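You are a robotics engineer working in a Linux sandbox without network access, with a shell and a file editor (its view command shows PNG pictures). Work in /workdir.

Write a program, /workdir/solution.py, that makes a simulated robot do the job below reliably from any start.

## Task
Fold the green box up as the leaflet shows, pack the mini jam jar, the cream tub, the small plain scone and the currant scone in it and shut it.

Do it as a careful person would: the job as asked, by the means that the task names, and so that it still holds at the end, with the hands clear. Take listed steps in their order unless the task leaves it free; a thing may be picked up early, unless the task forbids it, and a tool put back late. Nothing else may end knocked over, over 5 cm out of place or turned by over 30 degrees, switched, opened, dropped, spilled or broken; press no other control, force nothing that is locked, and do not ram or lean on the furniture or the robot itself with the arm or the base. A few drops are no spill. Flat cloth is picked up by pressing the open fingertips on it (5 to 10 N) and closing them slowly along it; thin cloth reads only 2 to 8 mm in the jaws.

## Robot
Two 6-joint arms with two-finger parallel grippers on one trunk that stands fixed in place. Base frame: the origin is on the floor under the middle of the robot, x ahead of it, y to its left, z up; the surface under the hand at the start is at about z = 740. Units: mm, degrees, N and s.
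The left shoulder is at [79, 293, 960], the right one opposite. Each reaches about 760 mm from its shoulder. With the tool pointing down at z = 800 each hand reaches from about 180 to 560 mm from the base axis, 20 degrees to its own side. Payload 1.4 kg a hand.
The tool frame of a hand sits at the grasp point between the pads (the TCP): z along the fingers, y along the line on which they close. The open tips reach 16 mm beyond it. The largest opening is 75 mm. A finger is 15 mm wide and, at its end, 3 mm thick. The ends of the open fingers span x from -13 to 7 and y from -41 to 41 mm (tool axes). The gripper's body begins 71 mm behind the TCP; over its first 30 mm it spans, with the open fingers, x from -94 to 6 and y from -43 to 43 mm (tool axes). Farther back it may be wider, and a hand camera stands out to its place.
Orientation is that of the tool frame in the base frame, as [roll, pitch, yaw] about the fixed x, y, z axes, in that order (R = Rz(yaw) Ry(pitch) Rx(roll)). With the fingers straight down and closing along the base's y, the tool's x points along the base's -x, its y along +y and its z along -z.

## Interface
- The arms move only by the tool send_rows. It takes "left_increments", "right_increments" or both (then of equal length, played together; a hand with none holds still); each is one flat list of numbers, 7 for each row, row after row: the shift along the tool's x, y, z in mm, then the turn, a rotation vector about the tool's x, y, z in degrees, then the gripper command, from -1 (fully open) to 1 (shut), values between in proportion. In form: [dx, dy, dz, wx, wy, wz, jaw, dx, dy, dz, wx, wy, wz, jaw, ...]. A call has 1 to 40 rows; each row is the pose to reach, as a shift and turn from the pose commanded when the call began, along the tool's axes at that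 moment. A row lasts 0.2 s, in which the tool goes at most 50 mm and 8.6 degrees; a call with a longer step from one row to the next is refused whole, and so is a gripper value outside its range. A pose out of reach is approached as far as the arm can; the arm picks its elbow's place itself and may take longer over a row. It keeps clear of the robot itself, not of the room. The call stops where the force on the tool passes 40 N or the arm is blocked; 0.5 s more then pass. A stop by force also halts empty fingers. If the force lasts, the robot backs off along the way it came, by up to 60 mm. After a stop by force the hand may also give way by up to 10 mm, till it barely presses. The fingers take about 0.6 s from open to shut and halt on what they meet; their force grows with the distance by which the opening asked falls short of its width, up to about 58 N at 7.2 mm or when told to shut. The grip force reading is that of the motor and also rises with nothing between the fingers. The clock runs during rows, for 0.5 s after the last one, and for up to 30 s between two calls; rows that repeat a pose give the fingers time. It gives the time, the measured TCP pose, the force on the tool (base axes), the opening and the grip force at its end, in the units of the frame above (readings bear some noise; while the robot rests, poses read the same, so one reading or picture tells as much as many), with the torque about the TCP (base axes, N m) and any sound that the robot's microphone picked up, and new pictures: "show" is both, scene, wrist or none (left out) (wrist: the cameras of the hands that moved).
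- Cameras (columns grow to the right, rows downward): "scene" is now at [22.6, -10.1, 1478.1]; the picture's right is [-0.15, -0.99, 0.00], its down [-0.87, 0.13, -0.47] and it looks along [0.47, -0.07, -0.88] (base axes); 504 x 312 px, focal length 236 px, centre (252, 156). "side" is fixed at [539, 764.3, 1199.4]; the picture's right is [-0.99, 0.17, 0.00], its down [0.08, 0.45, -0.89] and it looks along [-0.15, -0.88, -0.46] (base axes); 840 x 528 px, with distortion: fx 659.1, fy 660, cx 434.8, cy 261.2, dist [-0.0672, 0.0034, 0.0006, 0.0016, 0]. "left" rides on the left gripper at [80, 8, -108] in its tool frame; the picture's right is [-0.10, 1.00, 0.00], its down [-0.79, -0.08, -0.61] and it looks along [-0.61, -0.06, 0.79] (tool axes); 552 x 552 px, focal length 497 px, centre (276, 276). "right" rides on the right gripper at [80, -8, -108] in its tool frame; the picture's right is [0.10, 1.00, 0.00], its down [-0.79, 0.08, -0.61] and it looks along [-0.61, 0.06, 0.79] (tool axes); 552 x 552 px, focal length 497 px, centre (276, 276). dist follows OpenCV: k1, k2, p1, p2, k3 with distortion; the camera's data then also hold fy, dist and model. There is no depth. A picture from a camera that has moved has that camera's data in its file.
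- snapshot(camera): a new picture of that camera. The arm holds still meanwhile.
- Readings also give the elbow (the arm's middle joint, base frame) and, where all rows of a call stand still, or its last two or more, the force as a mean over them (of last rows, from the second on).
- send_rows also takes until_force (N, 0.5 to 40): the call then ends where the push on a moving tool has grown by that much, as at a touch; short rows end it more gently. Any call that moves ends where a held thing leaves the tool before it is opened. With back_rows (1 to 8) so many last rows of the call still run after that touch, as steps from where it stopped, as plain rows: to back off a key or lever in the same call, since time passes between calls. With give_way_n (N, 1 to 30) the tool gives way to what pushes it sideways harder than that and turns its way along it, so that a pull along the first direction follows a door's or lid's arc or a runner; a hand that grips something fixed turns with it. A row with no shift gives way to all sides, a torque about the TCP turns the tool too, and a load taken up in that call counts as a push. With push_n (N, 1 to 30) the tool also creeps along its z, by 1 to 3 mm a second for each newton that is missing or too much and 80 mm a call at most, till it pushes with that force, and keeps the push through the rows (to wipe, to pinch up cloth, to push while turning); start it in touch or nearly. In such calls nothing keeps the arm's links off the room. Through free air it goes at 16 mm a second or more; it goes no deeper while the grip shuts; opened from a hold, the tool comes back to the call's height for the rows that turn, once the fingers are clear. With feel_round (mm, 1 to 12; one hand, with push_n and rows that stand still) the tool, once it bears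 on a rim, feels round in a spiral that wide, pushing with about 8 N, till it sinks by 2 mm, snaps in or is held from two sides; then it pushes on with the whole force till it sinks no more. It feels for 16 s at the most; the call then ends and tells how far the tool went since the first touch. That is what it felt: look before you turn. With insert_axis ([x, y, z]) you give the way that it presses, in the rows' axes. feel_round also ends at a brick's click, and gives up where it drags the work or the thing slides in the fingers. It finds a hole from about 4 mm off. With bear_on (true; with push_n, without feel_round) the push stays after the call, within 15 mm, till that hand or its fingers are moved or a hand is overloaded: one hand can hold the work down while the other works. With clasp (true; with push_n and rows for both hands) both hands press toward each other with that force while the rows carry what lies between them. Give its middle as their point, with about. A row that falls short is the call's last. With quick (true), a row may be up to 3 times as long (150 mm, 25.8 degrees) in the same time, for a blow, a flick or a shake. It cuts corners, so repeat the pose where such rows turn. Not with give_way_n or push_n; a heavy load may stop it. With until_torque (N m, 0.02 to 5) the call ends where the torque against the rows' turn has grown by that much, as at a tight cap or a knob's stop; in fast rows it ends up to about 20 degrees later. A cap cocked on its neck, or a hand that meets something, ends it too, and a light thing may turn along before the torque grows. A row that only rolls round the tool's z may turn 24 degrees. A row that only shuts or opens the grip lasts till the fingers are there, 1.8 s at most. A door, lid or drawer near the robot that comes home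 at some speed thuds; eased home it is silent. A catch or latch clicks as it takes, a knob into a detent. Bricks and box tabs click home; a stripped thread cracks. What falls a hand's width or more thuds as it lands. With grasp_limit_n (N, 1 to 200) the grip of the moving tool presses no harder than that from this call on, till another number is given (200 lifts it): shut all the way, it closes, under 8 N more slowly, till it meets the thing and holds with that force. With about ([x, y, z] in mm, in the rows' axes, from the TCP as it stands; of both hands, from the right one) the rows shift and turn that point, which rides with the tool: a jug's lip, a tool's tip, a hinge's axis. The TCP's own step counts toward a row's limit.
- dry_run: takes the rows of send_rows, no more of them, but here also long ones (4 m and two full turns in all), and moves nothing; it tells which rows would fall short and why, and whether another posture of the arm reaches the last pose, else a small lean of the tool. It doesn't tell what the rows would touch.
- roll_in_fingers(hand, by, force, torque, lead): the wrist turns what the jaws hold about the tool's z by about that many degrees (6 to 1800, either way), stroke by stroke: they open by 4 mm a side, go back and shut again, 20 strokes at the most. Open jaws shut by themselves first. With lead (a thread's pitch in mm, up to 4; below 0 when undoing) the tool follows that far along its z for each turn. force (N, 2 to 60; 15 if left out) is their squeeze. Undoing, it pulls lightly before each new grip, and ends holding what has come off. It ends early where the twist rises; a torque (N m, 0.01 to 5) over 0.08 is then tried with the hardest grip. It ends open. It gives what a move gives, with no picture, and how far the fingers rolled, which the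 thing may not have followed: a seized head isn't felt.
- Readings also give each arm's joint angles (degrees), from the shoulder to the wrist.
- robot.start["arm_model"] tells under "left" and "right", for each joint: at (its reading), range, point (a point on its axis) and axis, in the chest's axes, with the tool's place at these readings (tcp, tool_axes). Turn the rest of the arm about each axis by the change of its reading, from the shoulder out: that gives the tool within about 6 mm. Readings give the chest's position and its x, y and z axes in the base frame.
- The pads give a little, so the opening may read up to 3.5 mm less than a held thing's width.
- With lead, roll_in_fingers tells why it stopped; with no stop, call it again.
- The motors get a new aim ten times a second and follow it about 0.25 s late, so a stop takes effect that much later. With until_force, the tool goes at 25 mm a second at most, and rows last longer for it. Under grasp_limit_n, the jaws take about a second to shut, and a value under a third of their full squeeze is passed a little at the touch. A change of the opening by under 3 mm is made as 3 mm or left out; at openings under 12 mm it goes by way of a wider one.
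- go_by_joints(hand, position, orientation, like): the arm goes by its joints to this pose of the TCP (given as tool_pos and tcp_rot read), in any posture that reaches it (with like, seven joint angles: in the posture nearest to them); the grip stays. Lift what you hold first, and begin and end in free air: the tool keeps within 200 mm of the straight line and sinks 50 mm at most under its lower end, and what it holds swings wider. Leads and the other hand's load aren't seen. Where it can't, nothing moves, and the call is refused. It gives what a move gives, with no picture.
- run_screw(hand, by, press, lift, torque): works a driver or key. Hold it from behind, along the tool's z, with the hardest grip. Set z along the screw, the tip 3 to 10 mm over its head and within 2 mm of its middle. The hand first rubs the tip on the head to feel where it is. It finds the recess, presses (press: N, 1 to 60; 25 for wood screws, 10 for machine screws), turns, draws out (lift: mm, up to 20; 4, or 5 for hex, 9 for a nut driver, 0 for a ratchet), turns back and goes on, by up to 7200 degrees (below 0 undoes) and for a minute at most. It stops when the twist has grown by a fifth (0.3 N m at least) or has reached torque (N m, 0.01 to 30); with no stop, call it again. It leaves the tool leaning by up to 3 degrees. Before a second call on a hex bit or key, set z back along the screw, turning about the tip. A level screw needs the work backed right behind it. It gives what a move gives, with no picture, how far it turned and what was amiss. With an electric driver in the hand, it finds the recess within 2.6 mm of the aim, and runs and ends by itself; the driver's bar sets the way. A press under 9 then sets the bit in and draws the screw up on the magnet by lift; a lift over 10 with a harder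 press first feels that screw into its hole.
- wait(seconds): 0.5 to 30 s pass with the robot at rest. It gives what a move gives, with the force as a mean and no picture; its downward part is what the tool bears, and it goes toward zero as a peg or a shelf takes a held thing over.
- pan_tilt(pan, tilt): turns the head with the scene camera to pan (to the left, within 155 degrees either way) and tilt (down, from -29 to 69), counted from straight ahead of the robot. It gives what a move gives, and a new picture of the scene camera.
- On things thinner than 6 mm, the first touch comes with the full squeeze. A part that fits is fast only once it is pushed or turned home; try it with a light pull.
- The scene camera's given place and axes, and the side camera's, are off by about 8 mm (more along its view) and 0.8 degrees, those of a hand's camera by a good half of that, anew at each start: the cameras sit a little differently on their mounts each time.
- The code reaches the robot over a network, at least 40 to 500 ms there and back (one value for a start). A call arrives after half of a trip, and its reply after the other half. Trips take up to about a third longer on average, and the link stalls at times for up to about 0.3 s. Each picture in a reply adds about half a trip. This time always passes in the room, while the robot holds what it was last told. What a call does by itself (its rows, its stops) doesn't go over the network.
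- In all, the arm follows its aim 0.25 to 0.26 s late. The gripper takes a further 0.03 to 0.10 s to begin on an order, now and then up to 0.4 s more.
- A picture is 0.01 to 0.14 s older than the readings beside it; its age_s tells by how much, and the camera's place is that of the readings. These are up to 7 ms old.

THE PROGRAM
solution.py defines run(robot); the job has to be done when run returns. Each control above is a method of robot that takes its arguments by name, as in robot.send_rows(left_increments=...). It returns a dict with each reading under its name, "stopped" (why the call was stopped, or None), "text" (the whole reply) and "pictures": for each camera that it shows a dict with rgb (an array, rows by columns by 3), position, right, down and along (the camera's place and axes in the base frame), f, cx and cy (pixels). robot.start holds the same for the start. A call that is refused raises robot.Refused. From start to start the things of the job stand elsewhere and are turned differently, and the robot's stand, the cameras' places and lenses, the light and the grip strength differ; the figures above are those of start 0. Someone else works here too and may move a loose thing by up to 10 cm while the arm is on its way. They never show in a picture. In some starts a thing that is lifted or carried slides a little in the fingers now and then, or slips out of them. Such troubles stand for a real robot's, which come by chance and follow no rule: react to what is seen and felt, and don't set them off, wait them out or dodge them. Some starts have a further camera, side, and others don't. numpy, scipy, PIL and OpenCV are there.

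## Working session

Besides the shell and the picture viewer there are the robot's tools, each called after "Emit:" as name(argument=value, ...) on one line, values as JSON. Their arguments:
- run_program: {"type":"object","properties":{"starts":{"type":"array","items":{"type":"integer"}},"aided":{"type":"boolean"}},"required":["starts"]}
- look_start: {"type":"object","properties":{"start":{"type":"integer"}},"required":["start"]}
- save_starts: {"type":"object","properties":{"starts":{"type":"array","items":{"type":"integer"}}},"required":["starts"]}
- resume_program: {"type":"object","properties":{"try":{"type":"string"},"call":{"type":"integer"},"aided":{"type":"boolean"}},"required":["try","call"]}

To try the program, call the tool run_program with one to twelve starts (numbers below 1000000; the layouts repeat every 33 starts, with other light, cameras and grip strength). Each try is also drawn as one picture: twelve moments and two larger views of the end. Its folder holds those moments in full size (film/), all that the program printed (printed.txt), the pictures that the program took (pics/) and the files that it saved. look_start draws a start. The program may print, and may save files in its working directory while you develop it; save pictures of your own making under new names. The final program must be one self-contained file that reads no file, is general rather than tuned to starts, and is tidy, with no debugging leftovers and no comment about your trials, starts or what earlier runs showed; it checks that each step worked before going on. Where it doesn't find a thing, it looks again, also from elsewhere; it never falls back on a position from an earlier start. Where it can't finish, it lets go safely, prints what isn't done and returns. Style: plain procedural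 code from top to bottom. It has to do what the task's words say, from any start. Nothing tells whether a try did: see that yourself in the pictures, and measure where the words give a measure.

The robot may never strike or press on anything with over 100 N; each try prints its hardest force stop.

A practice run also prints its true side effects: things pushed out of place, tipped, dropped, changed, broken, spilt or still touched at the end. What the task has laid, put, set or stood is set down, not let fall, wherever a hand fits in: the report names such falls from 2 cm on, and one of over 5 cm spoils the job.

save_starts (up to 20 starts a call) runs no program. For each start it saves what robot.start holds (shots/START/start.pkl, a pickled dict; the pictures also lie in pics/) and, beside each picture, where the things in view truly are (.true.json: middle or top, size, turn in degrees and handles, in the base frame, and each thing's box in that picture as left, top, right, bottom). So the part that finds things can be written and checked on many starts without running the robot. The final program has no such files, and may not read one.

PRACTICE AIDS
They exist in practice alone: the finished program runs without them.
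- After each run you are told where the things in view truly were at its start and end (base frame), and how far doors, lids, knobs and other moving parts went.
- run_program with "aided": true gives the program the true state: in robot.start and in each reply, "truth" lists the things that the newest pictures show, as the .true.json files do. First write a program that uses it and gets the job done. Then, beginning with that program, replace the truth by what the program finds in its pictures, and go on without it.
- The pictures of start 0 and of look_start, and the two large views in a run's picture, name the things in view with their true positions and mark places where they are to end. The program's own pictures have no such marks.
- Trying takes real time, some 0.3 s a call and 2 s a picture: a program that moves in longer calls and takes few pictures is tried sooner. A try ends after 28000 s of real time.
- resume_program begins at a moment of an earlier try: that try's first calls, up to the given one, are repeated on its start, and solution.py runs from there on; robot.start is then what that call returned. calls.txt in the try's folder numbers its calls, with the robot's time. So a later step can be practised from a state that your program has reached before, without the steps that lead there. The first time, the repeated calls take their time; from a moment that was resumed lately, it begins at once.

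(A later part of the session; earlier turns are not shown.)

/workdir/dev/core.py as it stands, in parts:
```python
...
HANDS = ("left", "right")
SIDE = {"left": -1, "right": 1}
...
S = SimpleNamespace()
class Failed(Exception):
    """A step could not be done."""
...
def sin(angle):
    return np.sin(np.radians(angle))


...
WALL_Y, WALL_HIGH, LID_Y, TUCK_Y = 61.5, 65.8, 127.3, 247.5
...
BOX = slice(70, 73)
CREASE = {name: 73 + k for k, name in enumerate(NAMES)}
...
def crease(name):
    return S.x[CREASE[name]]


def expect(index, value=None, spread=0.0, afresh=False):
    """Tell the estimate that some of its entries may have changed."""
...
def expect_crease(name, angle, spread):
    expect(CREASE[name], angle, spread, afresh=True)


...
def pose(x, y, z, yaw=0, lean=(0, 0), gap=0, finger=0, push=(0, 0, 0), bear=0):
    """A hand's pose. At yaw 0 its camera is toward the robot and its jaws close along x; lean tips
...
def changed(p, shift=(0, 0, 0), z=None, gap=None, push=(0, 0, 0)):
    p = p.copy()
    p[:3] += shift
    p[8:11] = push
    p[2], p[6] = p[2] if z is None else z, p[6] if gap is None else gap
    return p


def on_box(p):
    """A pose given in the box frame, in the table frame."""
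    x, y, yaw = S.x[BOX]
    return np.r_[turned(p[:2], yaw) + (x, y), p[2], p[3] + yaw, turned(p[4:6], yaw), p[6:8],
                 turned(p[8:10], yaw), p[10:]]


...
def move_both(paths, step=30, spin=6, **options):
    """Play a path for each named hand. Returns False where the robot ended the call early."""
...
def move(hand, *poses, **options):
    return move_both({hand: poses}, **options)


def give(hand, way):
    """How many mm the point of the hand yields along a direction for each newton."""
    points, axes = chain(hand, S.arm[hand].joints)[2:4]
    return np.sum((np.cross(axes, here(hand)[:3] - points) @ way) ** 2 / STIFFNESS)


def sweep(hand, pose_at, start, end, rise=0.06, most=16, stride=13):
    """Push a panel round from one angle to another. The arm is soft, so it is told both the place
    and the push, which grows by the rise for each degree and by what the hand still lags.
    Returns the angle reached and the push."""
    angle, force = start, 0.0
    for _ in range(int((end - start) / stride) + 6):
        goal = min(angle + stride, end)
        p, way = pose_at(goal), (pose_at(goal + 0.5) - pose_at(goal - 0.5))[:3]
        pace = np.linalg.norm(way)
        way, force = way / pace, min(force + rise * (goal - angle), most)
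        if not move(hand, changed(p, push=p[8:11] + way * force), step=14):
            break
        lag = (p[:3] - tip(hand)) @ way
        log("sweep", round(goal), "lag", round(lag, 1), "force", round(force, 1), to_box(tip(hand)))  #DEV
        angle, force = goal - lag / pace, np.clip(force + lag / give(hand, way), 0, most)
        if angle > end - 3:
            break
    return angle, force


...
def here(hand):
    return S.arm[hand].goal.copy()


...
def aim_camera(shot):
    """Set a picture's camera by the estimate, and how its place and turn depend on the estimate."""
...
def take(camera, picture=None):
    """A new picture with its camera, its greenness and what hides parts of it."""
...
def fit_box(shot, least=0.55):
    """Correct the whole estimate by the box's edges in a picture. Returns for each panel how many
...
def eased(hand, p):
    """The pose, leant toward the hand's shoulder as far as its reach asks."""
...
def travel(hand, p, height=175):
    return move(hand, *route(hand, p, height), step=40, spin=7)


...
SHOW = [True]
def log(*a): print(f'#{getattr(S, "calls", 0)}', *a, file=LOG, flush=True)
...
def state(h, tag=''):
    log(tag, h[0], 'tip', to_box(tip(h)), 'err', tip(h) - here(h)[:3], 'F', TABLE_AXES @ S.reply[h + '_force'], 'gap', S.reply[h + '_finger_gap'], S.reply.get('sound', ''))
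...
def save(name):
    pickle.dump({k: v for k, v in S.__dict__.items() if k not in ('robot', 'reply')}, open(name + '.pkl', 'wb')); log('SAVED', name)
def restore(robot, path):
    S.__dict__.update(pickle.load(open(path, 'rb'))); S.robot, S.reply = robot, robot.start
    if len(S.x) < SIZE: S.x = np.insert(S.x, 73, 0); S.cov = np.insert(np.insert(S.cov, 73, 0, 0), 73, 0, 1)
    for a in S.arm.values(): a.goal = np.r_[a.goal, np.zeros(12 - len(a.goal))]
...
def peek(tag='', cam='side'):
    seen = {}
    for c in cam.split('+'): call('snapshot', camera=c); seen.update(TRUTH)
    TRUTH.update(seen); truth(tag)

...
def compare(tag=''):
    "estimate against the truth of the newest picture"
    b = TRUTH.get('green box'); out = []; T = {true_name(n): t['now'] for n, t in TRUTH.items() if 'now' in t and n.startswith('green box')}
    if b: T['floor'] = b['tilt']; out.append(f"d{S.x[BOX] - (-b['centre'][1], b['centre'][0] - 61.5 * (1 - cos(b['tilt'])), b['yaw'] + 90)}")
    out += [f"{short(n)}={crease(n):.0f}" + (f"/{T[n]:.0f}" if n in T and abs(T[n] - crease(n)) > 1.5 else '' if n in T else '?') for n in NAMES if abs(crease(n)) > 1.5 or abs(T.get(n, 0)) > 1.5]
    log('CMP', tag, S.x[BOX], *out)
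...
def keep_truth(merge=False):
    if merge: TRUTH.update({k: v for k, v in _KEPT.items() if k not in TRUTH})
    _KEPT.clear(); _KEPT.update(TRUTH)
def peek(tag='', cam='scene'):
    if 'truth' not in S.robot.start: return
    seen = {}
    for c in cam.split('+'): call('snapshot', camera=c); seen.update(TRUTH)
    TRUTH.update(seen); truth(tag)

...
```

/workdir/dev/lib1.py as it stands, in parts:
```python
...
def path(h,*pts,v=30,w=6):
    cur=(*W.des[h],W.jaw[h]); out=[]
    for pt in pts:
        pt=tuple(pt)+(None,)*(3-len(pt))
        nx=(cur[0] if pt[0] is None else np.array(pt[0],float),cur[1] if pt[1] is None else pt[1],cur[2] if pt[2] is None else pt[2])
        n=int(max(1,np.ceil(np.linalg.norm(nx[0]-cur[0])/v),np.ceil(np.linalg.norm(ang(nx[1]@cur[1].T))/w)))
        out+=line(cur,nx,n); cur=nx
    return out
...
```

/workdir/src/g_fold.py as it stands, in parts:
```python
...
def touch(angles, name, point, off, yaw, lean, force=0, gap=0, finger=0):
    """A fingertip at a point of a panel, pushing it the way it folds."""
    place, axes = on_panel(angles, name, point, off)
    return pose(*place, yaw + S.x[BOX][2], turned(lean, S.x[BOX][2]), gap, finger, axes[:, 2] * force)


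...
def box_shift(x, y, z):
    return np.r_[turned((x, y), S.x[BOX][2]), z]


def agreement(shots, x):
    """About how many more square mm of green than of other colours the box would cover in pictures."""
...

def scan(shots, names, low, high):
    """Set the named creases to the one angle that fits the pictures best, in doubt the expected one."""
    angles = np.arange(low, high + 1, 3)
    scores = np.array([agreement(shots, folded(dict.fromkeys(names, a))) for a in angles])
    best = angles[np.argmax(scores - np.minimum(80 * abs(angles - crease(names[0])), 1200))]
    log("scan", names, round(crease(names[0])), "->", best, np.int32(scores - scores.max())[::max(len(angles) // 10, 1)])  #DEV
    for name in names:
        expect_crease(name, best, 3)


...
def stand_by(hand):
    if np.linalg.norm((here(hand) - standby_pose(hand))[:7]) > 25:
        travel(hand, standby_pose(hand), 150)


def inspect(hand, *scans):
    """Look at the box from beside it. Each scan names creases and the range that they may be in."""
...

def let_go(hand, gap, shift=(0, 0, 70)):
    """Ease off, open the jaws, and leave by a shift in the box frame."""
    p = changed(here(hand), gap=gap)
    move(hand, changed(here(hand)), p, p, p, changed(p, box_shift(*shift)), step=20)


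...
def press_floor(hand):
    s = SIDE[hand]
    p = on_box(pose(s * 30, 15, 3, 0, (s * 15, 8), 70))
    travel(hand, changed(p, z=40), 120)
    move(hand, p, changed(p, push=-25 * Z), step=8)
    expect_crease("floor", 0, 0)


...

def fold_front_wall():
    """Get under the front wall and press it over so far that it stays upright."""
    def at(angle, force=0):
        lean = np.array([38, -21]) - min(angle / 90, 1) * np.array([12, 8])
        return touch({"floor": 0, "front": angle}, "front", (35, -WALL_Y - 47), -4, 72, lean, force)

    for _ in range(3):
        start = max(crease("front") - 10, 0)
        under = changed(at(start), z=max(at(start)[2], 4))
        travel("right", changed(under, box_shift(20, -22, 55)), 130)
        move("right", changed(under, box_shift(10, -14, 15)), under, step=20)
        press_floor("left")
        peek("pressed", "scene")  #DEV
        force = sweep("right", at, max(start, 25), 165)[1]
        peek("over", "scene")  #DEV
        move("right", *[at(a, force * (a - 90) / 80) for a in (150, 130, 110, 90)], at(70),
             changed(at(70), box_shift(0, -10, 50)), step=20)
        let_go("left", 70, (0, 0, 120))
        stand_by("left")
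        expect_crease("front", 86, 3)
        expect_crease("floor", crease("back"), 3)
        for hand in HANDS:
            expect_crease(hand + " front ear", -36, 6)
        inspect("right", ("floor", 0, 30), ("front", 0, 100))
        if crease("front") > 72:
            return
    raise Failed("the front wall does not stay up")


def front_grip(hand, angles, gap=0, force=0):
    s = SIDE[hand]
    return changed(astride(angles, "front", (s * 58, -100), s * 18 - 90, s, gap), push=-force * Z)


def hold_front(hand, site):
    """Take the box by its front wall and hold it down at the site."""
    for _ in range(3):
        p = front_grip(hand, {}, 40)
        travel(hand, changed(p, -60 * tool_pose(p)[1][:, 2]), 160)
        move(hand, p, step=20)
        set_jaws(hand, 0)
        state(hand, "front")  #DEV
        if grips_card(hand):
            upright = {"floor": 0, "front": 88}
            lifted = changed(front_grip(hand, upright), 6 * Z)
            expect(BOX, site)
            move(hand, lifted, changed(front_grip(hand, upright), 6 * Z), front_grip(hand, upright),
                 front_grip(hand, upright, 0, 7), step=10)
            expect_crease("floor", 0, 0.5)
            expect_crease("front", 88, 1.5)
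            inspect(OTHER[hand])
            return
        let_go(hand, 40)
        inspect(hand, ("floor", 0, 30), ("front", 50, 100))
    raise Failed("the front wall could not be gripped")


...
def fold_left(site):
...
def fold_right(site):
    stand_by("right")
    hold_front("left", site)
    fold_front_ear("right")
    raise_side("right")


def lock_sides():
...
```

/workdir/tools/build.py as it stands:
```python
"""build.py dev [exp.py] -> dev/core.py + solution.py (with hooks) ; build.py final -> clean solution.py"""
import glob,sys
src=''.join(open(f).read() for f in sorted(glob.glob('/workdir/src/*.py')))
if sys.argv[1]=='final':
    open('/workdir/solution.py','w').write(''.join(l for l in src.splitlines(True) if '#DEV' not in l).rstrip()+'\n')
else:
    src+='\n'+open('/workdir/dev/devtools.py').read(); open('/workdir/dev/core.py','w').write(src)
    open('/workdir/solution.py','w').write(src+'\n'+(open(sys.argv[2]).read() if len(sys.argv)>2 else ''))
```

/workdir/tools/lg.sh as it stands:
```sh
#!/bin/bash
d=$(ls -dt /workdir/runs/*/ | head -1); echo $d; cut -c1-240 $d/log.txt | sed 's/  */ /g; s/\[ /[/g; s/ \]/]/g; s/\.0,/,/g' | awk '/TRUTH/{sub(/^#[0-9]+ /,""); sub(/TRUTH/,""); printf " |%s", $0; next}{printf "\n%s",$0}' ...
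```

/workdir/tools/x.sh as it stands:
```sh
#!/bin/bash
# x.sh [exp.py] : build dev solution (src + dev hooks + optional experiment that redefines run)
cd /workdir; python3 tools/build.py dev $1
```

```bash
cd /workdir; python3 - <<'E'
s=open('src/g_fold.py').read(); a=s.index('def fold_front_wall'); b=s.index('def front_grip')
s=s[:a]+'''def rock_back():
    """Tip the blank back on its lid, which lifts its front off the table."""
    p = eased("right", on_box(pose(40, 150, 5, 0, (10, -15))))
    travel("right", changed(p, z=70), 130)
    move("right", p, changed(p, z=80), step=12)
    expect_crease("floor", crease("back"), 3)
    inspect("right", ("floor", 0, 30))


def fold_front_wall():
    """Get a finger under the front wall and press it over so far that it stays upright."""
    def at(angle, force=0):
        gap, x, y = (np.interp(angle, (25, 90, 150), v) for v in ((72, 40, 0), (24, 26, 26), (-33, -30, -29)))
        return touch({"floor": 0, "front": angle}, "front", (38, -WALL_Y - 47), -2, 88, (x, y), force, gap, -1)

    for _ in range(4):
        start = max(crease("front") - 8, 25)
        if start > 25:
            press_floor("left")
        elif crease("floor") < 12:
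            rock_back()
        travel("right", changed(at(start), box_shift(0, -30, 45)), 130)
        move("right", at(start), step=14)
        if start == 25:
            press_floor("left")
        peek("pressed", "scene")  #DEV
        force = sweep("right", at, start, 165)[1]
        peek("over", "scene")  #DEV
        move("right", *[at(a, force * (a - 90) / 80) for a in (150, 130, 110, 90)], at(75),
             changed(at(75), box_shift(0, -25, 45)), step=20)
        let_go("left", 70, (0, 0, 120))
        stand_by("left")
        expect_crease("front", 86, 3)
        expect_crease("floor", crease("back"), 3)
        for hand in HANDS:
            expect_crease(hand + " front ear", -36, 6)
        inspect("right", ("floor", 0, 30), ("front", 0, 100), ("left front ear", "right front ear", -45, 6),
                ("front", 0, 100))
        if crease("front") > 72:
            return
    raise Failed("the front wall does not stay up")


'''+s[b:]
open('src/g_fold.py','w').write(s)
E
cat > exp/e9.py <<'E'
def run(robot):
    restore(robot,'/workdir/runs/072_start2/back.pkl'); SHOW[0]=False; fold_front_wall(); save('front'); site=np.array([0,388,0.]); fold_left(site); save('left'); fold_right(site); save('right'); lock_sides(); save('box')
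E
tools/x.sh exp/e9.py
```

```text
(no output)
```

Emit:
resume_program(try="072_start2", call=105, aided=true)

```text
start 2: the program crashed; ended at 324 s after 41 calls; force stops 0; side effects: none; picture: runs/073_start2/film.png
truly, at the start (base frame, mm): green box middle [388.0, -44.0, 742.0], turned -90.0 degrees; mini jam jar middle [568.0, -282.0, 761.0], turned -25.0 degrees; green box inside top [392.0, -44.0, 743.0], turned -90.0 degrees; cream tub middle [515.0, -431.0, 757.0], turned -10.0 degrees; small plain scone middle [658.0, 192.0, 758.0], turned 87.0 degrees; currant scone middle [363.0, 282.0, 758.0], turned 44.0 degrees; green box right front ear middle [295.0, -171.0, 742.0], turned to -0.0 degrees (shut 90.0, open 0.0); green box left front ear middle [295.0, 84.0, 742.0], turned to -0.0 degrees (shut 90.0, open 0.0); green box right outer wall middle [389.0, -180.0, 742.0], turned to 0.0 degrees (shut 90.0, open 0.0); green box right wall top middle [389.0, -216.0, 742.0], turned to -0.0 degrees (shut 90.0, open 0.0); green box right inner wall middle [389.0, -252.0, 742.0], turned to -0.0 degrees (shut 90.0, open 0.0); green box front wall middle [294.0, -44.0, 742.0], turned to -0.0 degrees (shut 90.0, open 0.0); green box left outer wall middle [388.0, 93.0, 742.0], turned to 0.0 degrees (shut 90.0, open 0.0); green box right back ear middle [482.0, -171.0, 742.0], turned to -0.0 degrees (shut 90.0, open 0.0); green box left wall top middle [388.0, 129.0, 742.0], turned to -0.0 degrees (shut 90.0, open 0.0); green box left inner wall middle [388.0, 165.0, 742.0], turned to -0.0 degrees (shut 90.0, open 0.0)
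truly, at the end (base frame, mm): green box middle [409.0, -16.0, 741.0], turned -80.0 degrees; mini jam jar middle [395.0, -437.0, 761.0], turned -49.0 degrees; green box inside top [413.0, -16.0, 743.0], turned -80.0 degrees; cream tub middle [515.0, -431.0, 757.0], turned -10.0 degrees; small plain scone middle [658.0, 192.0, 758.0], turned 87.0 degrees; currant scone middle [298.0, 464.0, 758.0], turned 128.0 degrees; green box left inner wall middle [372.0, 189.0, 743.0], turned to -0.0 degrees (shut 90.0, open 0.0); green box left wall top middle [379.0, 154.0, 742.0], turned to 0.2 degrees (shut 90.0, open 0.0); green box right inner wall middle [445.0, -222.0, 742.0], turned to -0.0 degrees (shut 90.0, open 0.0); green box right wall top middle [439.0, -187.0, 742.0], turned to 0.0 degrees (shut 90.0, open 0.0); green box right front ear middle [339.0, -158.0, 745.0], turned to 0.2 degrees (shut 90.0, open 0.0); green box left outer wall middle [385.0, 118.0, 742.0], turned to 0.5 degrees (shut 90.0, open 0.0); green box right outer wall middle [433.0, -151.0, 742.0], turned to 0.3 degrees (shut 90.0, open 0.0); green box left front ear middle [295.0, 93.0, 745.0], turned to 0.1 degrees (shut 90.0, open 0.0); green box left back ear middle [477.0, 125.0, 751.0], turned to 0.0 degrees (shut 90.0, open 0.0); green box right back ear middle [509.0, -101.0, 777.0], turned to 89.4 degrees (shut 90.0, open 0.0)
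truly, parts that move: green box right front ear turns from 90 (shut) to 0 (open) degrees: -0 at the start, -0 to 0.2 on the way, 0.2 at the end; green box left front ear turns from 90 (shut) to 0 (open) degrees: -0 at the start, -0 to 0.1 on the way, 0.1 at the end; green box right outer wall turns from 90 (shut) to 0 (open) degrees: 0 at the start, 0 to 0.5 on the way, 0.3 at the end; green box right wall top turns from 90 (shut) to 0 (open) degrees: -0 at the start, -0 to 0.2 on the way, 0 at the end; green box right inner wall turns from 90 (shut) to 0 (open) degrees: -0 at the start, -0 to -0 on the way, -0 at the end; green box front wall turns from 90 (shut) to 0 (open) degrees: -0 at the start, -0 to 20 on the way, 5.7 at the end; green box left outer wall turns from 90 (shut) to 0 (open) degrees: 0 at the start, 0 to 0.8 on the way, 0.5 at the end; green box right back ear turns from 90 (shut) to 0 (open) degrees: -0 at the start, -0 to 172 on the way, 89.4 at the end
Traceback (most recent call last):
  File "solution.py", line 1746, in run
    restore(robot,'/workdir/runs/072_start2/back.pkl'); SHOW[0]=False; fold_front_wall(); save('front'); site=np.array([0,388,0.]); fold_left(site); save('left'); fold_right(site); save('right'); lock_sides(); save('box')
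                                                                       ~~~~~~~~~~~~~~~^^
  File "solution.py", line 1419, in fold_front_wall
    rock_back()
    ~~~~~~~~~^^
  File "solution.py", line 1402, in rock_back
    travel("right", changed(p, z=70), 130)
    ~~~~~~^^^^^^^^^^^^^^^^^^^^^^^^^^^^^^^^
  File "solution.py", line 851, in travel
    return move(hand, *route(hand, p, height), step=40, spin=7)
  File "solution.py", line 438, in move
    return move_both({hand: poses}, **options)
  File "solution.py", line 415, in move_both
    plans = {hand: plan_rows(hand, poses, step, spin) for hand, poses in paths.items()}
                   ~~~~~~~~~^^^^^^^^^^^^^^^^^^^^^^^^^
  File "solution.py", line 400, in plan_rows
    raise Failed(f"the {hand} hand does not reach {p[:3].round()}")
<run_path>.Failed: the right hand does not reach [ 22. 566.  70.]
```

```bash
cd /workdir; tools/lg.sh | cut -c1-250
```

```text
/workdir/runs/073_start2/
 |pressed  Ba=17 Fr=18 lOu=1 rBaEa=89 (14, 393, 741, 3, 0)
#111 sweep 38 lag 17.3 force 0.8 [45.6 -114.6 18.2]
#112 sweep 30 lag 9.8 force 3.9 [42.1 -114.7 18.2]
#113 sweep 31 lag 9.4 force 6.2 [41.1 -114.7 19.8]
#114 sweep 33 lag -51.6 force 8.5 [15.6 -62.2 61.6]
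#115 sweep 108 lag -6.3 force 1.6 [37. -40.7 51.1]
#116 sweep 129 lag -1.4 force 0.8 [37.8 -31.4 39.5]
#117 sweep 144 lag -1.1 force 0.8 [37.6 -22.9 30.9]
#118 sweep 158 lag -1.3 force 0.8 [38.5 -18.7 19.4]
#119 sweep 165 lag -0.2 force 0.4 [37.3 -16.4 15.5] |over  Ba=17 Fr=5 rBaEa=89 (14, 398, 741, 5, 0)
#126 scan ['floor'] 18 -> 15 [-6054 -4014 -3164 -1628 -868 0 -925 -4657 -7777 -12124 -16134]
#126 scan ['front'] 86 -> 30 [-7085 -4779 -2421 -165 -1029 -3486 -4530 -3745 -4374 -5369 -6329 -7316]
#126 scan ['left front ear', 'right front ear'] -36 -> 3 [-4836 -4775 -4637 -4417 -4307 -3895 -3675 -3625 -3004 -2567 -2410 -1726 -1195 -742 -403 -187 0 -22]
#126 scan ['front'] 30 -> 30 [-9205 -6010 -2574 -216 -1062 -5125 -8500 -9778 -12286 -13567 -13567 -13567]
#126 CMP [7.7 401.2 5.5] d[-6.3 2.2 0.5] Fl=17 Fr=6? Ba=18? rBaEa=90 |pressed  Ba=17 Fr=20 lOu=1 rBaEa=89 (16, 403, 741, 7, 0)
#132 sweep 38 lag 18.0 force 0.8 [43.9 -115.2 17.8]
#133 sweep 29 lag 10.5 force 3.7 [44. -115.5 16.9]
#134 sweep 29 lag 9.2 force 6.0 [42.8 -115.1 18.5]
#135 sweep 31 lag -64.0 force 8.1 [13.2 -52.4 69.5]
#136 sweep 122 lag -3.2 force 0.8 [37.9 -33.6 44.]
#137 sweep 139 lag -1.4 force 0.8 [39.1 -25.6 33.6]
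#138 sweep 154 lag -1.5 force 0.8 [39.8 -19.2 22.9]
#139 sweep 165 lag -1.9 force 0.6 [38.4 -16.2 13.8] |over  Ba=17 Fr=6 rBaEa=89 (16, 409, 741, 10, 0)
#146 scan ['floor'] 18 -> 0 [0 -2173 -5635 -8854 -12003 -15932 -20066 -24335 -28350 -33930 -38780]
#146 scan ['front'] 86 -> 27 [-2382 -1930 -993 0 -553 -3027 -5587 -8101 -8652 -9136 -11561 -13012]
#146 scan ['left front ear', 'right front ear'] -36 -> 6 [-2888 -2700 -2529 -2249 -2344 -2155 -1804 -1768 -1438 -1300 -1011 -825 -512 -328 -351 -137 -12 0]
#146 scan ['front'] 27 -> 27 [-5213 -3716 -1697 -274 -372 -3132 -6752 -11027 -13761 -15917 -17951 -18332]
#146 CMP [10.2 411. 10.5] d[-5.8 2. 0.5] Fr=10? Ba=17? lFrEa=3/0 rFrEa=-2/0 rBaEa=90
                   ~~~~~~~~~^^^^^^^^^^^^^^^^^^^^^^^^^
  File "solution.py", line 400, in plan_rows
    raise Failed(f"the {hand} hand does not reach {p[:3].round()}")
<run_path>.Failed: the right hand does not reach [ 22. 566.  70.]
```

```bash
cd /workdir; d=runs/073_start2; ls $d/pics | head -20; sed -n '1,14p' $d/calls.txt | cut -c1-200; awk 'NR>=4 && NR<=10' $d/moves.txt | awk '{print $1,"goal",$2,$3,$4,"push",$10,$11,$12,"F",$(NF-2),$(NF-1),$NF, "cmd-read",$20-$26,$21-$27,$22-$28,$23-$29,$24-$30,$25-$31}'
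```

```text
138_right.json
138_right.png
144_scene.json
144_scene.png
154_scene.json
154_scene.png
159_scene.json
159_scene.png
160_right.json
160_right.png
165_scene.json
165_scene.png
174_scene.json
174_scene.png
179_scene.json
179_scene.png
180_right.json
180_right.png
1 2.0 s go_by_joints
2 3.8 s go_by_joints
3 5.3 s pan_tilt
4 5.9 s snapshot
5 11.0 s send_rows
6 11.4 s snapshot
7 12.0 s snapshot
8 16.0 s send_rows
9 16.4 s snapshot
10 20.3 s send_rows
11 20.6 s snapshot
12 25.6 s send_rows
13 26.0 s snapshot
14 31.6 s send_rows
-1 goal -25.932 405.862 3.0 push 0.0 0.0 -25.0 F -3.4 0.2 29.9 cmd-read 0.011 8.849 4.039 -7.555 9.283 -2.402
1 goal 42.134 291.133 28.86 push -0.0 0.454 0.635 F -2.5 0.7 -6.6 cmd-read -0.663 -1.538 -1.344 -2.893 1.58 -0.914
1 goal 42.136 287.673 23.219 push -0.001 1.822 3.5 F -4.7 -3.7 1.0 cmd-read -0.263 -0.125 -1.45 -7.39 4.076 -1.127
1 goal 42.135 288.095 24.012 push -0.002 2.988 5.482 F -8.1 -1.2 -5.7 cmd-read -1.367 -1.961 -2.111 -9.404 4.869 -1.588
1 goal 42.135 288.712 25.11 push -0.002 4.244 7.314 F -0.1 0.8 -1.4 cmd-read 0.192 -0.9 -0.97 -2.026 1.88 -0.643
1 goal 42.104 342.39 46.714 push -0.001 1.521 -0.437 F -4.4 -3.3 0.7 cmd-read -0.239 0.696 -0.88 0.878 -0.383 -0.576
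1 goal 42.095 357.538 39.2 push -0.0 0.638 -0.476 F -3.3 -2.1 1.7 cmd-read -0.281 0.58 -0.542 -0.563 -0.21 -0.213
```

```bash
cd /workdir; d=runs/073_start2; sed -n '106,118p' $d/calls.txt | tr '\n' ';'; ls $d/film; python3 - <<'E'
import cv2
im=cv2.imread('/workdir/runs/073_start2/pics/144_scene.png'); im2=cv2.imread('/workdir/runs/073_start2/pics/154_scene.png')
import numpy as np
cv2.imwrite('/workdir/view/a.png',np.hstack([cv2.resize(i[100:240,170:340],None,fx=3.2,fy=3.2,interpolation=cv2.INTER_CUBIC) for i in (im,im2)]))
E
```

```text
106 247.7 s send_rows;107 249.5 s send_rows;108 253.6 s send_rows;109 257.1 s send_rows;110 257.5 s snapshot;111 259.3 s send_rows;112 260.4 s send_rows;113 261.5 s send_rows;114 262.6 s send_rows;115 264.6 s send_rows;116 265.9 s send_rows;117 267.5 s send_rows;118 269.1 s send_rows;00_163s.png
01_172s.png
02_196s.png
03_208s.png
04_220s.png
05_244s.png
06_257s.png
07_271s.png
08_284s.png
09_298s.png
10_323s.png
11_324s.png
```

View /workdir/view/a.png

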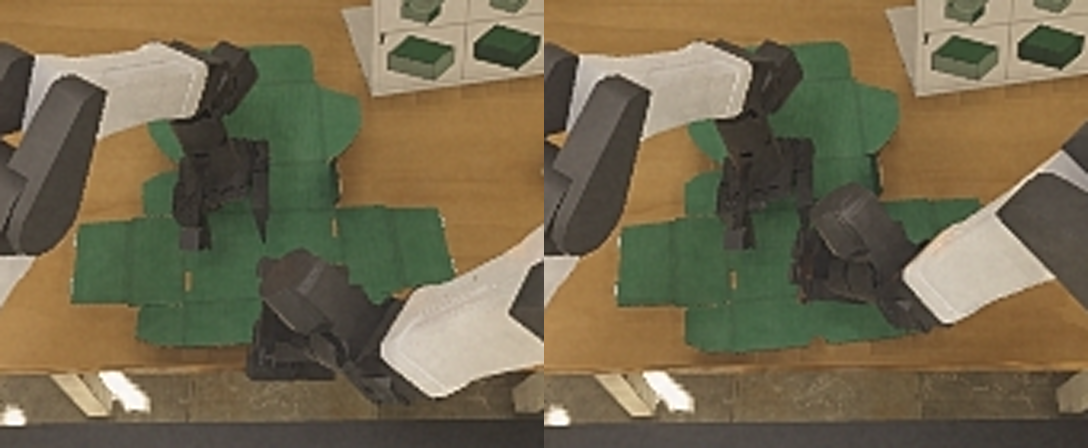

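```bash
cd /workdir; python3 - <<'E'
import sys; sys.path.insert(0,'tools'); from sub import sub
sub('g','''def press_floor(hand):
    s = SIDE[hand]
    p = on_box(pose(s * 30, 15, 3, 0, (s * 15, 8), 70))
    travel(hand, changed(p, z=40), 120)
    move(hand, p, changed(p, push=-25 * Z), step=8)
    expect_crease("floor", 0, 0)
''','''def press_floor(meanwhile=()):
    """Hold the floor down with the left hand. The right one may move while the floor sinks."""
    p = on_box(pose(-30, 15, 3, 0, (-15, 8), 70))
    travel("left", changed(p, z=10 + 46 * sin(crease("floor"))), 120)
    move_both({"left": [p], "right": meanwhile} if meanwhile else {"left": [p]}, step=5)
    move("left", changed(p, push=-25 * Z), step=8)
    expect_crease("floor", 0, 0)
''')
sub('g','''        if start == 25:
            press_floor("left")
        peek("pressed", "scene")  #DEV
        force = sweep("right", at, start, 165)[1]''','''        if start == 25:
            press_floor([at(35, 1.9)])
        peek("pressed", "scene"); state("right")  #DEV
        force = sweep("right", at, start + 10, 165, 1.9)''')
sub('g','press_floor("left")','press_floor()',0)
sub('g','''    p = eased("right", on_box(pose(40, 150, 5, 0, (10, -15))))
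    travel("right", changed(p, z=70), 130)
    move("right", p, changed(p, z=80), step=12)''','''    p = on_box(pose(40, 150, 5, 0, (15, -25)))
    travel("right", changed(p, z=60), 130)
    move("right", p, changed(p, z=60), step=12)''')
sub('c','''def sweep(hand, pose_at, start, end, rise=0.06, most=16, stride=13):''','''def sweep(hand, pose_at, angle, end, force, rise=0.05, most=9, stride=13):''')
sub('c','''    Returns the angle reached and the push."""
    angle, force = start, 0.0
    for _ in range(int((end - start) / stride) + 6):''','''    Returns the last push."""
    for _ in range(int((end - angle) / stride) + 6):''')
sub('c','    return angle, force\n','    return force\n')
E
tools/x.sh exp/e9.py
```

```text
(no output)
```

Emit:
resume_program(try="072_start2", call=105, aided=true)

```text
start 2: the program crashed; ended at 295 s after 29 calls; force stops 0; side effects: none; picture: runs/074_start2/film.png
truly, at the start (base frame, mm): green box middle [388.0, -44.0, 742.0], turned -90.0 degrees; mini jam jar middle [568.0, -282.0, 761.0], turned -25.0 degrees; green box inside top [392.0, -44.0, 743.0], turned -90.0 degrees; cream tub middle [515.0, -431.0, 757.0], turned -10.0 degrees; small plain scone middle [658.0, 192.0, 758.0], turned 87.0 degrees; currant scone middle [363.0, 282.0, 758.0], turned 44.0 degrees; green box right front ear middle [295.0, -171.0, 742.0], turned to -0.0 degrees (shut 90.0, open 0.0); green box left front ear middle [295.0, 84.0, 742.0], turned to -0.0 degrees (shut 90.0, open 0.0); green box right outer wall middle [389.0, -180.0, 742.0], turned to 0.0 degrees (shut 90.0, open 0.0); green box right wall top middle [389.0, -216.0, 742.0], turned to -0.0 degrees (shut 90.0, open 0.0); green box right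 inner wall middle [389.0, -252.0, 742.0], turned to -0.0 degrees (shut 90.0, open 0.0); green box front wall middle [294.0, -44.0, 742.0], turned to -0.0 degrees (shut 90.0, open 0.0); green box left outer wall middle [388.0, 93.0, 742.0], turned to 0.0 degrees (shut 90.0, open 0.0); green box right back ear middle [482.0, -171.0, 742.0], turned to -0.0 degrees (shut 90.0, open 0.0); green box left wall top middle [388.0, 129.0, 742.0], turned to -0.0 degrees (shut 90.0, open 0.0); green box left inner wall middle [388.0, 165.0, 742.0], turned to -0.0 degrees (shut 90.0, open 0.0)
truly, at the end (base frame, mm): green box middle [403.0, -15.0, 760.0], turned -85.0 degrees; mini jam jar middle [395.0, -437.0, 761.0], turned -49.0 degrees; green box inside top [407.0, -14.0, 760.0], turned -85.0 degrees; cream tub middle [515.0, -431.0, 757.0], turned -10.0 degrees; small plain scone middle [658.0, 192.0, 758.0], turned 87.0 degrees; currant scone middle [298.0, 464.0, 758.0], turned 128.0 degrees; green box right front ear middle [353.0, -147.0, 810.0], turned to 0.2 degrees (shut 90.0, open 0.0); green box left front ear middle [329.0, 106.0, 810.0], turned to 0.1 degrees (shut 90.0, open 0.0); green box left inner wall middle [384.0, 193.0, 761.0], turned to 0.0 degrees (shut 90.0, open 0.0); green box left wall top middle [387.0, 157.0, 761.0], turned to 0.3 degrees (shut 90.0, open 0.0); green box right inner wall middle [422.0, -223.0, 761.0], turned to 0.0 degrees (shut 90.0, open 0.0); green box right wall top middle [418.0, -187.0, 760.0], turned to 0.2 degrees (shut 90.0, open 0.0); green box left outer wall middle [390.0, 121.0, 760.0], turned to 0.6 degrees (shut 90.0, open 0.0); green box right outer wall middle [415.0, -151.0, 760.0], turned to 0.3 degrees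 (shut 90.0, open 0.0); green box front wall middle [341.0, -21.0, 811.0], turned to 67.3 degrees (shut 90.0, open 0.0); green box left back ear middle [481.0, 120.0, 742.0], turned to 0.0 degrees (shut 90.0, open 0.0)
truly, parts that move: green box right front ear turns from 90 (shut) to 0 (open) degrees: -0 at the start, -0 to 0.2 on the way, 0.2 at the end; green box left front ear turns from 90 (shut) to 0 (open) degrees: -0 at the start, -0 to 0.1 on the way, 0.1 at the end; green box right outer wall turns from 90 (shut) to 0 (open) degrees: 0 at the start, 0 to 0.3 on the way, 0.3 at the end; green box right wall top turns from 90 (shut) to 0 (open) degrees: -0 at the start, -0 to 0.2 on the way, 0.2 at the end; green box right inner wall turns from 90 (shut) to 0 (open) degrees: -0 at the start, -0 to -0 on the way, 0 at the end; green box front wall turns from 90 (shut) to 0 (open) degrees: -0 at the start, -0 to 115.1 on the way, 67.3 at the end; green box left outer wall turns from 90 (shut) to 0 (open) degrees: 0 at the start, 0 to 2.8 on the way, 0.6 at the end; green box right back ear turns from 90 (shut) to 0 (open) degrees: -0 at the start, -0 to 89.4 on the way, 89.4 at the end
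Traceback (most recent call last):
  File "solution.py", line 1746, in run
    restore(robot,'/workdir/runs/072_start2/back.pkl'); SHOW[0]=False; fold_front_wall(); save('front'); site=np.array([0,388,0.]); fold_left(site); save('left'); fold_right(site); save('right'); lock_sides(); save('box')
                                                                                                                                    ~~~~~~~~~^^^^^^
  File "solution.py", line 1580, in fold_left
    hold_front("right", site)
    ~~~~~~~~~~^^^^^^^^^^^^^^^
  File "solution.py", line 1451, in hold_front
    travel(hand, changed(p, -60 * tool_pose(p)[1][:, 2]), 160)
    ~~~~~~^^^^^^^^^^^^^^^^^^^^^^^^^^^^^^^^^^^^^^^^^^^^^^^^^^^^
  File "solution.py", line 850, in travel
    return move(hand, *route(hand, p, height), step=40, spin=7)
  File "solution.py", line 438, in move
    return move_both({hand: poses}, **options)
  File "solution.py", line 415, in move_both
    plans = {hand: plan_rows(hand, poses, step, spin) for hand, poses in paths.items()}
                   ~~~~~~~~~^^^^^^^^^^^^^^^^^^^^^^^^^
  File "solution.py", line 400, in plan_rows
    raise Failed(f"the {hand} hand does not reach {p[:3].round()}")
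<run_path>.Failed: the right hand does not reach [ 87. 390. 128.]
```

```bash
cd /workdir; tools/lg.sh | cut -c1-250
```

```text
/workdir/runs/074_start2/
 |pressed  Ba=17 Fr=28 lOu=1 rBaEa=89 (16, 398, 741, 5, 0)
#111 r tip [44.4 -103.6 23.5] err [6.4 -2.4 -3.3] F [0.2 -2.1 -3.2] gap 67.9 
#112 sweep 48 lag 9.8 force 2.5 [44.1 -102.1 29.]
#113 sweep 49 lag 6.2 force 4.4 [44. -99.5 32.7]
#114 sweep 55 lag 2.6 force 5.8 [43.4 -93.9 38.9]
#115 sweep 64 lag -7.6 force 6.8 [41.9 -79.2 50.8]
#116 sweep 87 lag -19.0 force 6.6 [38.7 -48.3 59.5]
#117 sweep 123 lag -3.0 force 4.5 [38.7 -31.5 46.8]
#118 sweep 139 lag 10.9 force 3.9 [39.7 -26.5 49.]
#119 sweep 139 lag 9.4 force 9 [40.2 -25. 48.7]
#120 sweep 141 lag 10.4 force 9 [40.1 -24. 48.8]
#121 sweep 141 lag 9.6 force 9 [40.1 -22.6 48.5]
#122 sweep 142 lag 10.4 force 9 [40.1 -21.7 48.5]
#123 sweep 143 lag 10.3 force 9 [40. -21.3 48.3]
#124 sweep 143 lag 10.4 force 9 [39.9 -20.8 48.2]
#125 sweep 144 lag 10.5 force 9 [39.9 -20.5 48.2]
#126 sweep 144 lag 10.7 force 9 [39.9 -20.4 48.2]
#127 sweep 144 lag 10.6 force 9 [39.7 -20.2 48.2] |over  Ba=17 Fr=115 rBaEa=89 (15, 399, 741, 5, 0)
#134 scan ['floor'] 18 -> 27 [-28815 -25621 -21813 -17225 -13394 -8608 -5230 -3520 -1361 0 -68]
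#134 scan ['front'] 86 -> 93 [-22191 -18867 -14857 -10359 -7114 -7029 -6152 -4414 -3237 -1848 -790 0]
#134 scan ['left front ear', 'right front ear'] -36 -> -33 [-1958 -1686 -1414 -1065 -796 -588 -422 -446 -394 -546 -544 -400 -347 -163 0 0 0 0]
#134 scan ['front'] 93 -> 93 [-22877 -19454 -15177 -10437 -7205 -7414 -6429 -4589 -2987 -1649 -598 0]
#134 CMP [8.7 402.4 5.7] d[-6.3 2.1 0.7] Fl=18 Fr=94/67 Ba=18? lFrEa=-32/0 rFrEa=-33/0 rBaEa=90?
#134 SAVED front
                   ~~~~~~~~~^^^^^^^^^^^^^^^^^^^^^^^^^
  File "solution.py", line 400, in plan_rows
    raise Failed(f"the {hand} hand does not reach {p[:3].round()}")
<run_path>.Failed: the right hand does not reach [ 87. 390. 128.]
```

```bash
cd /workdir; python3 - <<'E'
import sys; sys.path.insert(0,'tools'); from sub import sub
sub('g','p = on_box(pose(-30, 15, 3, 0, (-15, 8), 70))','p = on_box(pose(-25, 30, 3, 0, (-15, 8), 70))')
sub('g','z=10 + 46 * sin(crease("floor"))','z=10 + 32 * sin(crease("floor"))')
sub('g','((72, 40, 0), (24, 26, 26), (-33, -30, -29))','((72, 42, 32), (24, 26, 26), (-33, -30, -29))')
sub('g','''            press_floor([at(35, 1.9)])
''','''            press_floor([at(31, 1.4)])
        expect_crease("front", start + 5, 6)
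        glance()
''')
sub('g','start + 10, 165, 1.9)','start + 8, 165, 1.9)')
sub('c','force + lag / give(hand, way)','force + 0.7 * lag / give(hand, way)')
s=open('src/g_fold.py').read(); a=s.index('def scan('); b=s.index('def let_go')
s=s[:a]+'''def scan(shots, index, values, cost):
    """Set entries of the estimate to the one value that fits the pictures best. Leaving the present
    value has a cost for each unit."""
    x, scores = S.x.copy(), []
    for value in values:
        x[index] = value
        scores.append(agreement(shots, x) - min(cost * abs(value - S.x[index[0]]), 1200))
    return values[np.argmax(scores)]


def align(shots, scans, reach):
    """Bring the estimate near enough to the pictures for the fit by edges. Each scan names creases and
    the range that they may be in; reach is how far the box may have slid."""
    expected = S.x.copy()
    for share in (1, 0.5, 0.25):
        for *names, low, high in scans:
            index = [CREASE[name] for name in names]
            S.x[index] = expected[index]
            S.x[index] = scan(shots, index, np.arange(low, high + 1, 3), 80)
            expect(index, None, 3, afresh=True)
        for k, span in zip(range(BOX.start, BOX.stop), (reach, reach, reach / 3)):
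            S.x[k] = scan(shots, [k], S.x[k] + np.linspace(-span, span, 11) * share, 0)
    log("aligned", S.x[BOX] - expected[BOX], [(s[0], round(expected[CREASE[s[0]]]), round(crease(s[0]))) for s in scans])  #DEV
    expect(BOX, None, [4, 4, 1.2])


def study(shots, scans=()):
    """Correct the estimate by pictures, searching wider if the box is not where it was left."""
    before = S.x.copy(), S.cov.copy()
    for reach in (15, 60, 120):
        S.x, S.cov = before[0].copy(), before[1].copy()
        align(shots, scans, reach)
        fitted = False
        for shot in shots:
            aim_camera(shot)
            fitted = bool(fit_box(shot, 0.55)) or fitted
        if fitted:
            compare()  #DEV
            return
    raise Failed("the box is not to be made out")


def glance(*scans):
    study([take("scene")], scans)


def standby_pose(hand):
    s = SIDE[hand]
    return on_box(pose(s * 205, -35, 150, s * 75, (s * 6, 0), 75))


def stand_by(hand):
    if np.linalg.norm((here(hand) - standby_pose(hand))[:7]) > 25:
        travel(hand, standby_pose(hand), 150)


def inspect(hand, *scans):
    """Look at the box with the head and, from beside it, with a hand."""
    stand_by(hand)
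    shots = [take("scene")]
    keep_truth()  #DEV
    shots.append(take(hand))
    keep_truth(True)  #DEV
    study(shots, scans)


'''+s[b:]
open('src/g_fold.py','w').write(s)
sub('g','''("left front ear", "right front ear", -45, 6),
                ("front", 0, 100))''','''("left front ear", "right front ear", -45, 6))''')
sub('g','''        p = front_grip(hand, {}, 40)
''','''        p = front_grip(hand, {}, 40)
        p[3:6] = front_grip(hand, {"front": min(crease("front"), 100 - crease("floor"))})[3:6]
''')
sub('g','''    value has a cost for each unit."""''','''    value has a cost for each unit."""''')
sub('g','"""Set entries of the estimate to the one value that fits the pictures best. Leaving the present','"""The one value for some entries of the estimate that fits the pictures best. Leaving the present')
E
tools/x.sh exp/e9.py
```

```text
(no output)
```

Emit:
resume_program(try="072_start2", call=105, aided=true)

```text
start 2: the program crashed; ended at 372 s after 62 calls; force stops 0; side effects: tea box front is still touched; picture: runs/075_start2/film.png
truly, at the start (base frame, mm): green box middle [388.0, -44.0, 742.0], turned -90.0 degrees; mini jam jar middle [568.0, -282.0, 761.0], turned -25.0 degrees; green box inside top [392.0, -44.0, 743.0], turned -90.0 degrees; cream tub middle [515.0, -431.0, 757.0], turned -10.0 degrees; small plain scone middle [658.0, 192.0, 758.0], turned 87.0 degrees; currant scone middle [363.0, 282.0, 758.0], turned 44.0 degrees; green box right front ear middle [295.0, -171.0, 742.0], turned to -0.0 degrees (shut 90.0, open 0.0); green box left front ear middle [295.0, 84.0, 742.0], turned to -0.0 degrees (shut 90.0, open 0.0); green box right outer wall middle [389.0, -180.0, 742.0], turned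 to 0.0 degrees (shut 90.0, open 0.0); green box right wall top middle [389.0, -216.0, 742.0], turned to -0.0 degrees (shut 90.0, open 0.0); green box right inner wall middle [389.0, -252.0, 742.0], turned to -0.0 degrees (shut 90.0, open 0.0); green box front wall middle [294.0, -44.0, 742.0], turned to -0.0 degrees (shut 90.0, open 0.0); green box left outer wall middle [388.0, 93.0, 742.0], turned to 0.0 degrees (shut 90.0, open 0.0); green box right back ear middle [482.0, -171.0, 742.0], turned to -0.0 degrees (shut 90.0, open 0.0); green box left wall top middle [388.0, 129.0, 742.0], turned to -0.0 degrees (shut 90.0, open 0.0); green box left inner wall middle [388.0, 165.0, 742.0], turned to -0.0 degrees (shut 90.0, open 0.0)
truly, at the end (base frame, mm): green box middle [380.0, -14.0, 742.0], turned -91.0 degrees; mini jam jar middle [395.0, -437.0, 761.0], turned -49.0 degrees; green box inside top [384.0, -14.0, 743.0], turned -91.0 degrees; cream tub middle [515.0, -431.0, 757.0], turned -10.0 degrees; small plain scone middle [658.0, 192.0, 758.0], turned 87.0 degrees; currant scone middle [298.0, 464.0, 758.0], turned 128.0 degrees; green box right front ear middle [299.0, -134.0, 773.0], turned to -40.2 degrees (shut 90.0, open 0.0); green box front wall middle [318.0, -13.0, 774.0], turned to 89.1 degrees (shut 90.0, open 0.0); green box left back ear middle [465.0, 84.0, 777.0], turned to 92.3 degrees (shut 90.0, open 0.0); green box right outer wall middle [379.0, -150.0, 742.0], turned to 0.0 degrees (shut 90.0, open 0.0); green box left inner wall middle [383.0, 166.0, 814.0], turned to 1.3 degrees (shut 90.0, open 0.0); green box left wall top middle [382.0, 141.0, 789.0], turned to 1.3 degrees (shut 90.0, open 0.0); green box left outer wall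 middle [382.0, 114.0, 764.0], turned to 42.7 degrees (shut 90.0, open 0.0); green box right wall top middle [378.0, -186.0, 742.0], turned to 0.1 degrees (shut 90.0, open 0.0); green box left lid wing middle [564.0, 101.0, 780.0], turned to 0.5 degrees (shut 90.0, open 0.0); green box left front ear middle [347.0, 85.0, 774.0], turned to 94.1 degrees (shut 90.0, open 0.0)
truly, parts that move: green box right front ear turns from 90 (shut) to 0 (open) degrees: -0 at the start, -73.2 to 0.2 on the way, -40.2 at the end; green box left front ear turns from 90 (shut) to 0 (open) degrees: -0 at the start, -73.2 to 172 on the way, 94.1 at the end; green box right outer wall turns from 90 (shut) to 0 (open) degrees: 0 at the start, 0 to 0.7 on the way, 0 at the end; green box right wall top turns from 90 (shut) to 0 (open) degrees: -0 at the start, -0 to 0.2 on the way, 0.1 at the end; green box right inner wall turns from 90 (shut) to 0 (open) degrees: -0 at the start, -0 to -0 on the way, 0 at the end; green box front wall turns from 90 (shut) to 0 (open) degrees: -0 at the start, -0 to 159.6 on the way, 89.1 at the end; green box left outer wall turns from 90 (shut) to 0 (open) degrees: 0 at the start, 0 to 88.2 on the way, 42.7 at the end; green box right back ear turns from 90 (shut) to 0 (open) degrees: -0 at the start, -0 to 89.4 on the way, 89.3 at the end
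Traceback (most recent call last):
  File "solution.py", line 1775, in run
    restore(robot,'/workdir/runs/072_start2/back.pkl'); SHOW[0]=False; fold_front_wall(); save('front'); site=np.array([0,388,0.]); fold_left(site); save('left'); fold_right(site); save('right'); lock_sides(); save('box')
                                                                                                                                    ~~~~~~~~~^^^^^^
  File "solution.py", line 1615, in fold_left
    bend_back_wall("left", min(crease("back") + 56, 90))
    ~~~~~~~~~~~~~~^^^^^^^^^^^^^^^^^^^^^^^^^^^^^^^^^^^^^^
  File "solution.py", line 1397, in bend_back_wall
    at, stays = swing_back_wall(hand, end), 0.6 * (end - 14)
                ~~~~~~~~~~~~~~~^^^^^^^^^^^
  File "solution.py", line 1383, in swing_back_wall
    move(hand, at(start, 36), step=20)
    ~~~~^^^^^^^^^^^^^^^^^^^^^^^^^^^^^^
  File "solution.py", line 438, in move
    return move_both({hand: poses}, **options)
  File "solution.py", line 415, in move_both
    plans = {hand: plan_rows(hand, poses, step, spin) for hand, poses in paths.items()}
                   ~~~~~~~~~^^^^^^^^^^^^^^^^^^^^^^^^^
  File "solution.py", line 400, in plan_rows
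    raise Failed(f"the {hand} hand does not reach {p[:3].round()}")
<run_path>.Failed: the left hand does not reach [-92. 474.  45.]
```

```bash
cd /workdir; tools/lg.sh | cut -c1-250
```

```text
/workdir/runs/075_start2/
#111 aligned [0. 6.8 0.] []
#111 CMP [5.5 393.1 1.2] d[-7.5 3.1 0.2] Fl=0/2 Fr=32/30 Ba=18 rBaEa=91/89 |pressed  Ba=17 Fr=30 lOu=1 rBaEa=89 (13, 390, 743, 1, 2)
#112 r tip [37.8 -109.8 21.7] err [3.6 -3.9 -2.3] F [-0.2 -1.5 -4.] gap 69.3 
#113 sweep 46 lag 5.1 force 2.5 [38.1 -99.4 30.5]
#114 sweep 53 lag 1.4 force 3.6 [38.4 -92.2 36.4]
#115 sweep 64 lag -1.7 force 4.4 [38.3 -82. 42.9]
#116 sweep 79 lag -0.6 force 4.9 [39.7 -71.7 47.1]
#117 sweep 93 lag -3.9 force 5.5 [40.2 -57.3 50.]
#118 sweep 111 lag -4.3 force 5.8 [40. -41.7 48.1]
#119 sweep 129 lag -3.7 force 5.7 [40.1 -27.9 40.9]
#120 sweep 146 lag 3.5 force 5.1 [39.9 -21.4 35.2]
#121 sweep 155 lag 7.0 force 7.7 [40.4 -18.1 31.9]
#122 sweep 160 lag 7.2 force 9 [40.7 -16.2 28.5]
#123 sweep 164 lag 6.0 force 9 [40.3 -14.1 23.9]
#124 sweep 165 lag 3.5 force 9 [40.3 -12.8 20.4]
#125 sweep 165 lag 3.5 force 9 [40.3 -12.7 20.5]
#126 sweep 165 lag 3.4 force 9 [40.3 -12.6 20.4]
#127 sweep 165 lag 3.4 force 9 [40.3 -12.6 20.4]
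#128 sweep 165 lag 3.4 force 9 [40.3 -12.6 20.4] |over  Ba=17 Fr=160 lFrEa=-73 rBaEa=89 rFrEa=-73 (14, 393, 741, 3, 0)
#135 aligned [0.8 9. 0.5] [('floor', 18, 18), ('front', 86, 87), ('left front ear', -36, -36)]
#135 CMP [8.4 396.2 3.4] d[-5.6 2.9 0.4] Fl=18 Fr=94? Ba=18? lFrEa=-38/-40 rFrEa=-41 rBaEa=91
#135 SAVED front
#138 front r tip [56.6 -43.3 73.8] err [-1.3 -1.9 -1.1] F [-0.5 0.3 0.7] gap 2.3 
#141 aligned [4.5 3.8 0.5] []
#141 CMP [1.5 388.8 -0.4] d[-6.5 3.8 0.6] Fr=88 Ba=18 lFrEa=-41 rFrEa=-41 rBaEa=89 |flat  Fr=88 lFrEa=172 rBaEa=89 rFrEa=-40 (8, 385, 742, -1, 0)
#148 aligned [3. 3. 0.5] [('left front ear', 94, 93)]
#148 CMP [1.4 388.7 -0.4] d[-6.6 3.7 0.6] Fr=88 Ba=18 lFrEa=96/94 rFrEa=-41 rBaEa=88/89 |flat  Ba=13 Fr=88 lBaEa=171 lFrEa=94 rFrEa=-40 (8, 385, 741, -1, 0)
#156 aligned [6. 4.5 1.] [('left back ear', 90, 90)]
#156 CMP [1.9 388.7 -0.4] d[-6.1 3.7 0.6] Fr=88 Ba=17/13 lFrEa=96 lBaEa=93? rFrEa=-41 rBaEa=88 |up  Fr=89 lBaEa=92 lFrEa=94 lIn=6 lOu=88 lTo=7 rBaEa=89 rFrEa=-40 (14, 380, 742, -1, 0)
#166 aligned [5.2 -2.2 0.] [('left outer', 40, 45)]
#166 CMP [7.4 383.6 -0.4] d[-6.6 3.6 0.6] Fr=88 Ba=17? lOu=44 lFrEa=96 lBaEa=94? rFrEa=-41 rBaEa=88/89
                   ~~~~~~~~~^^^^^^^^^^^^^^^^^^^^^^^^^
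  File "solution.py", line 400, in plan_rows
    raise Failed(f"the {hand} hand does not reach {p[:3].round()}")
<run_path>.Failed: the left hand does not reach [-92. 474.  45.]
```

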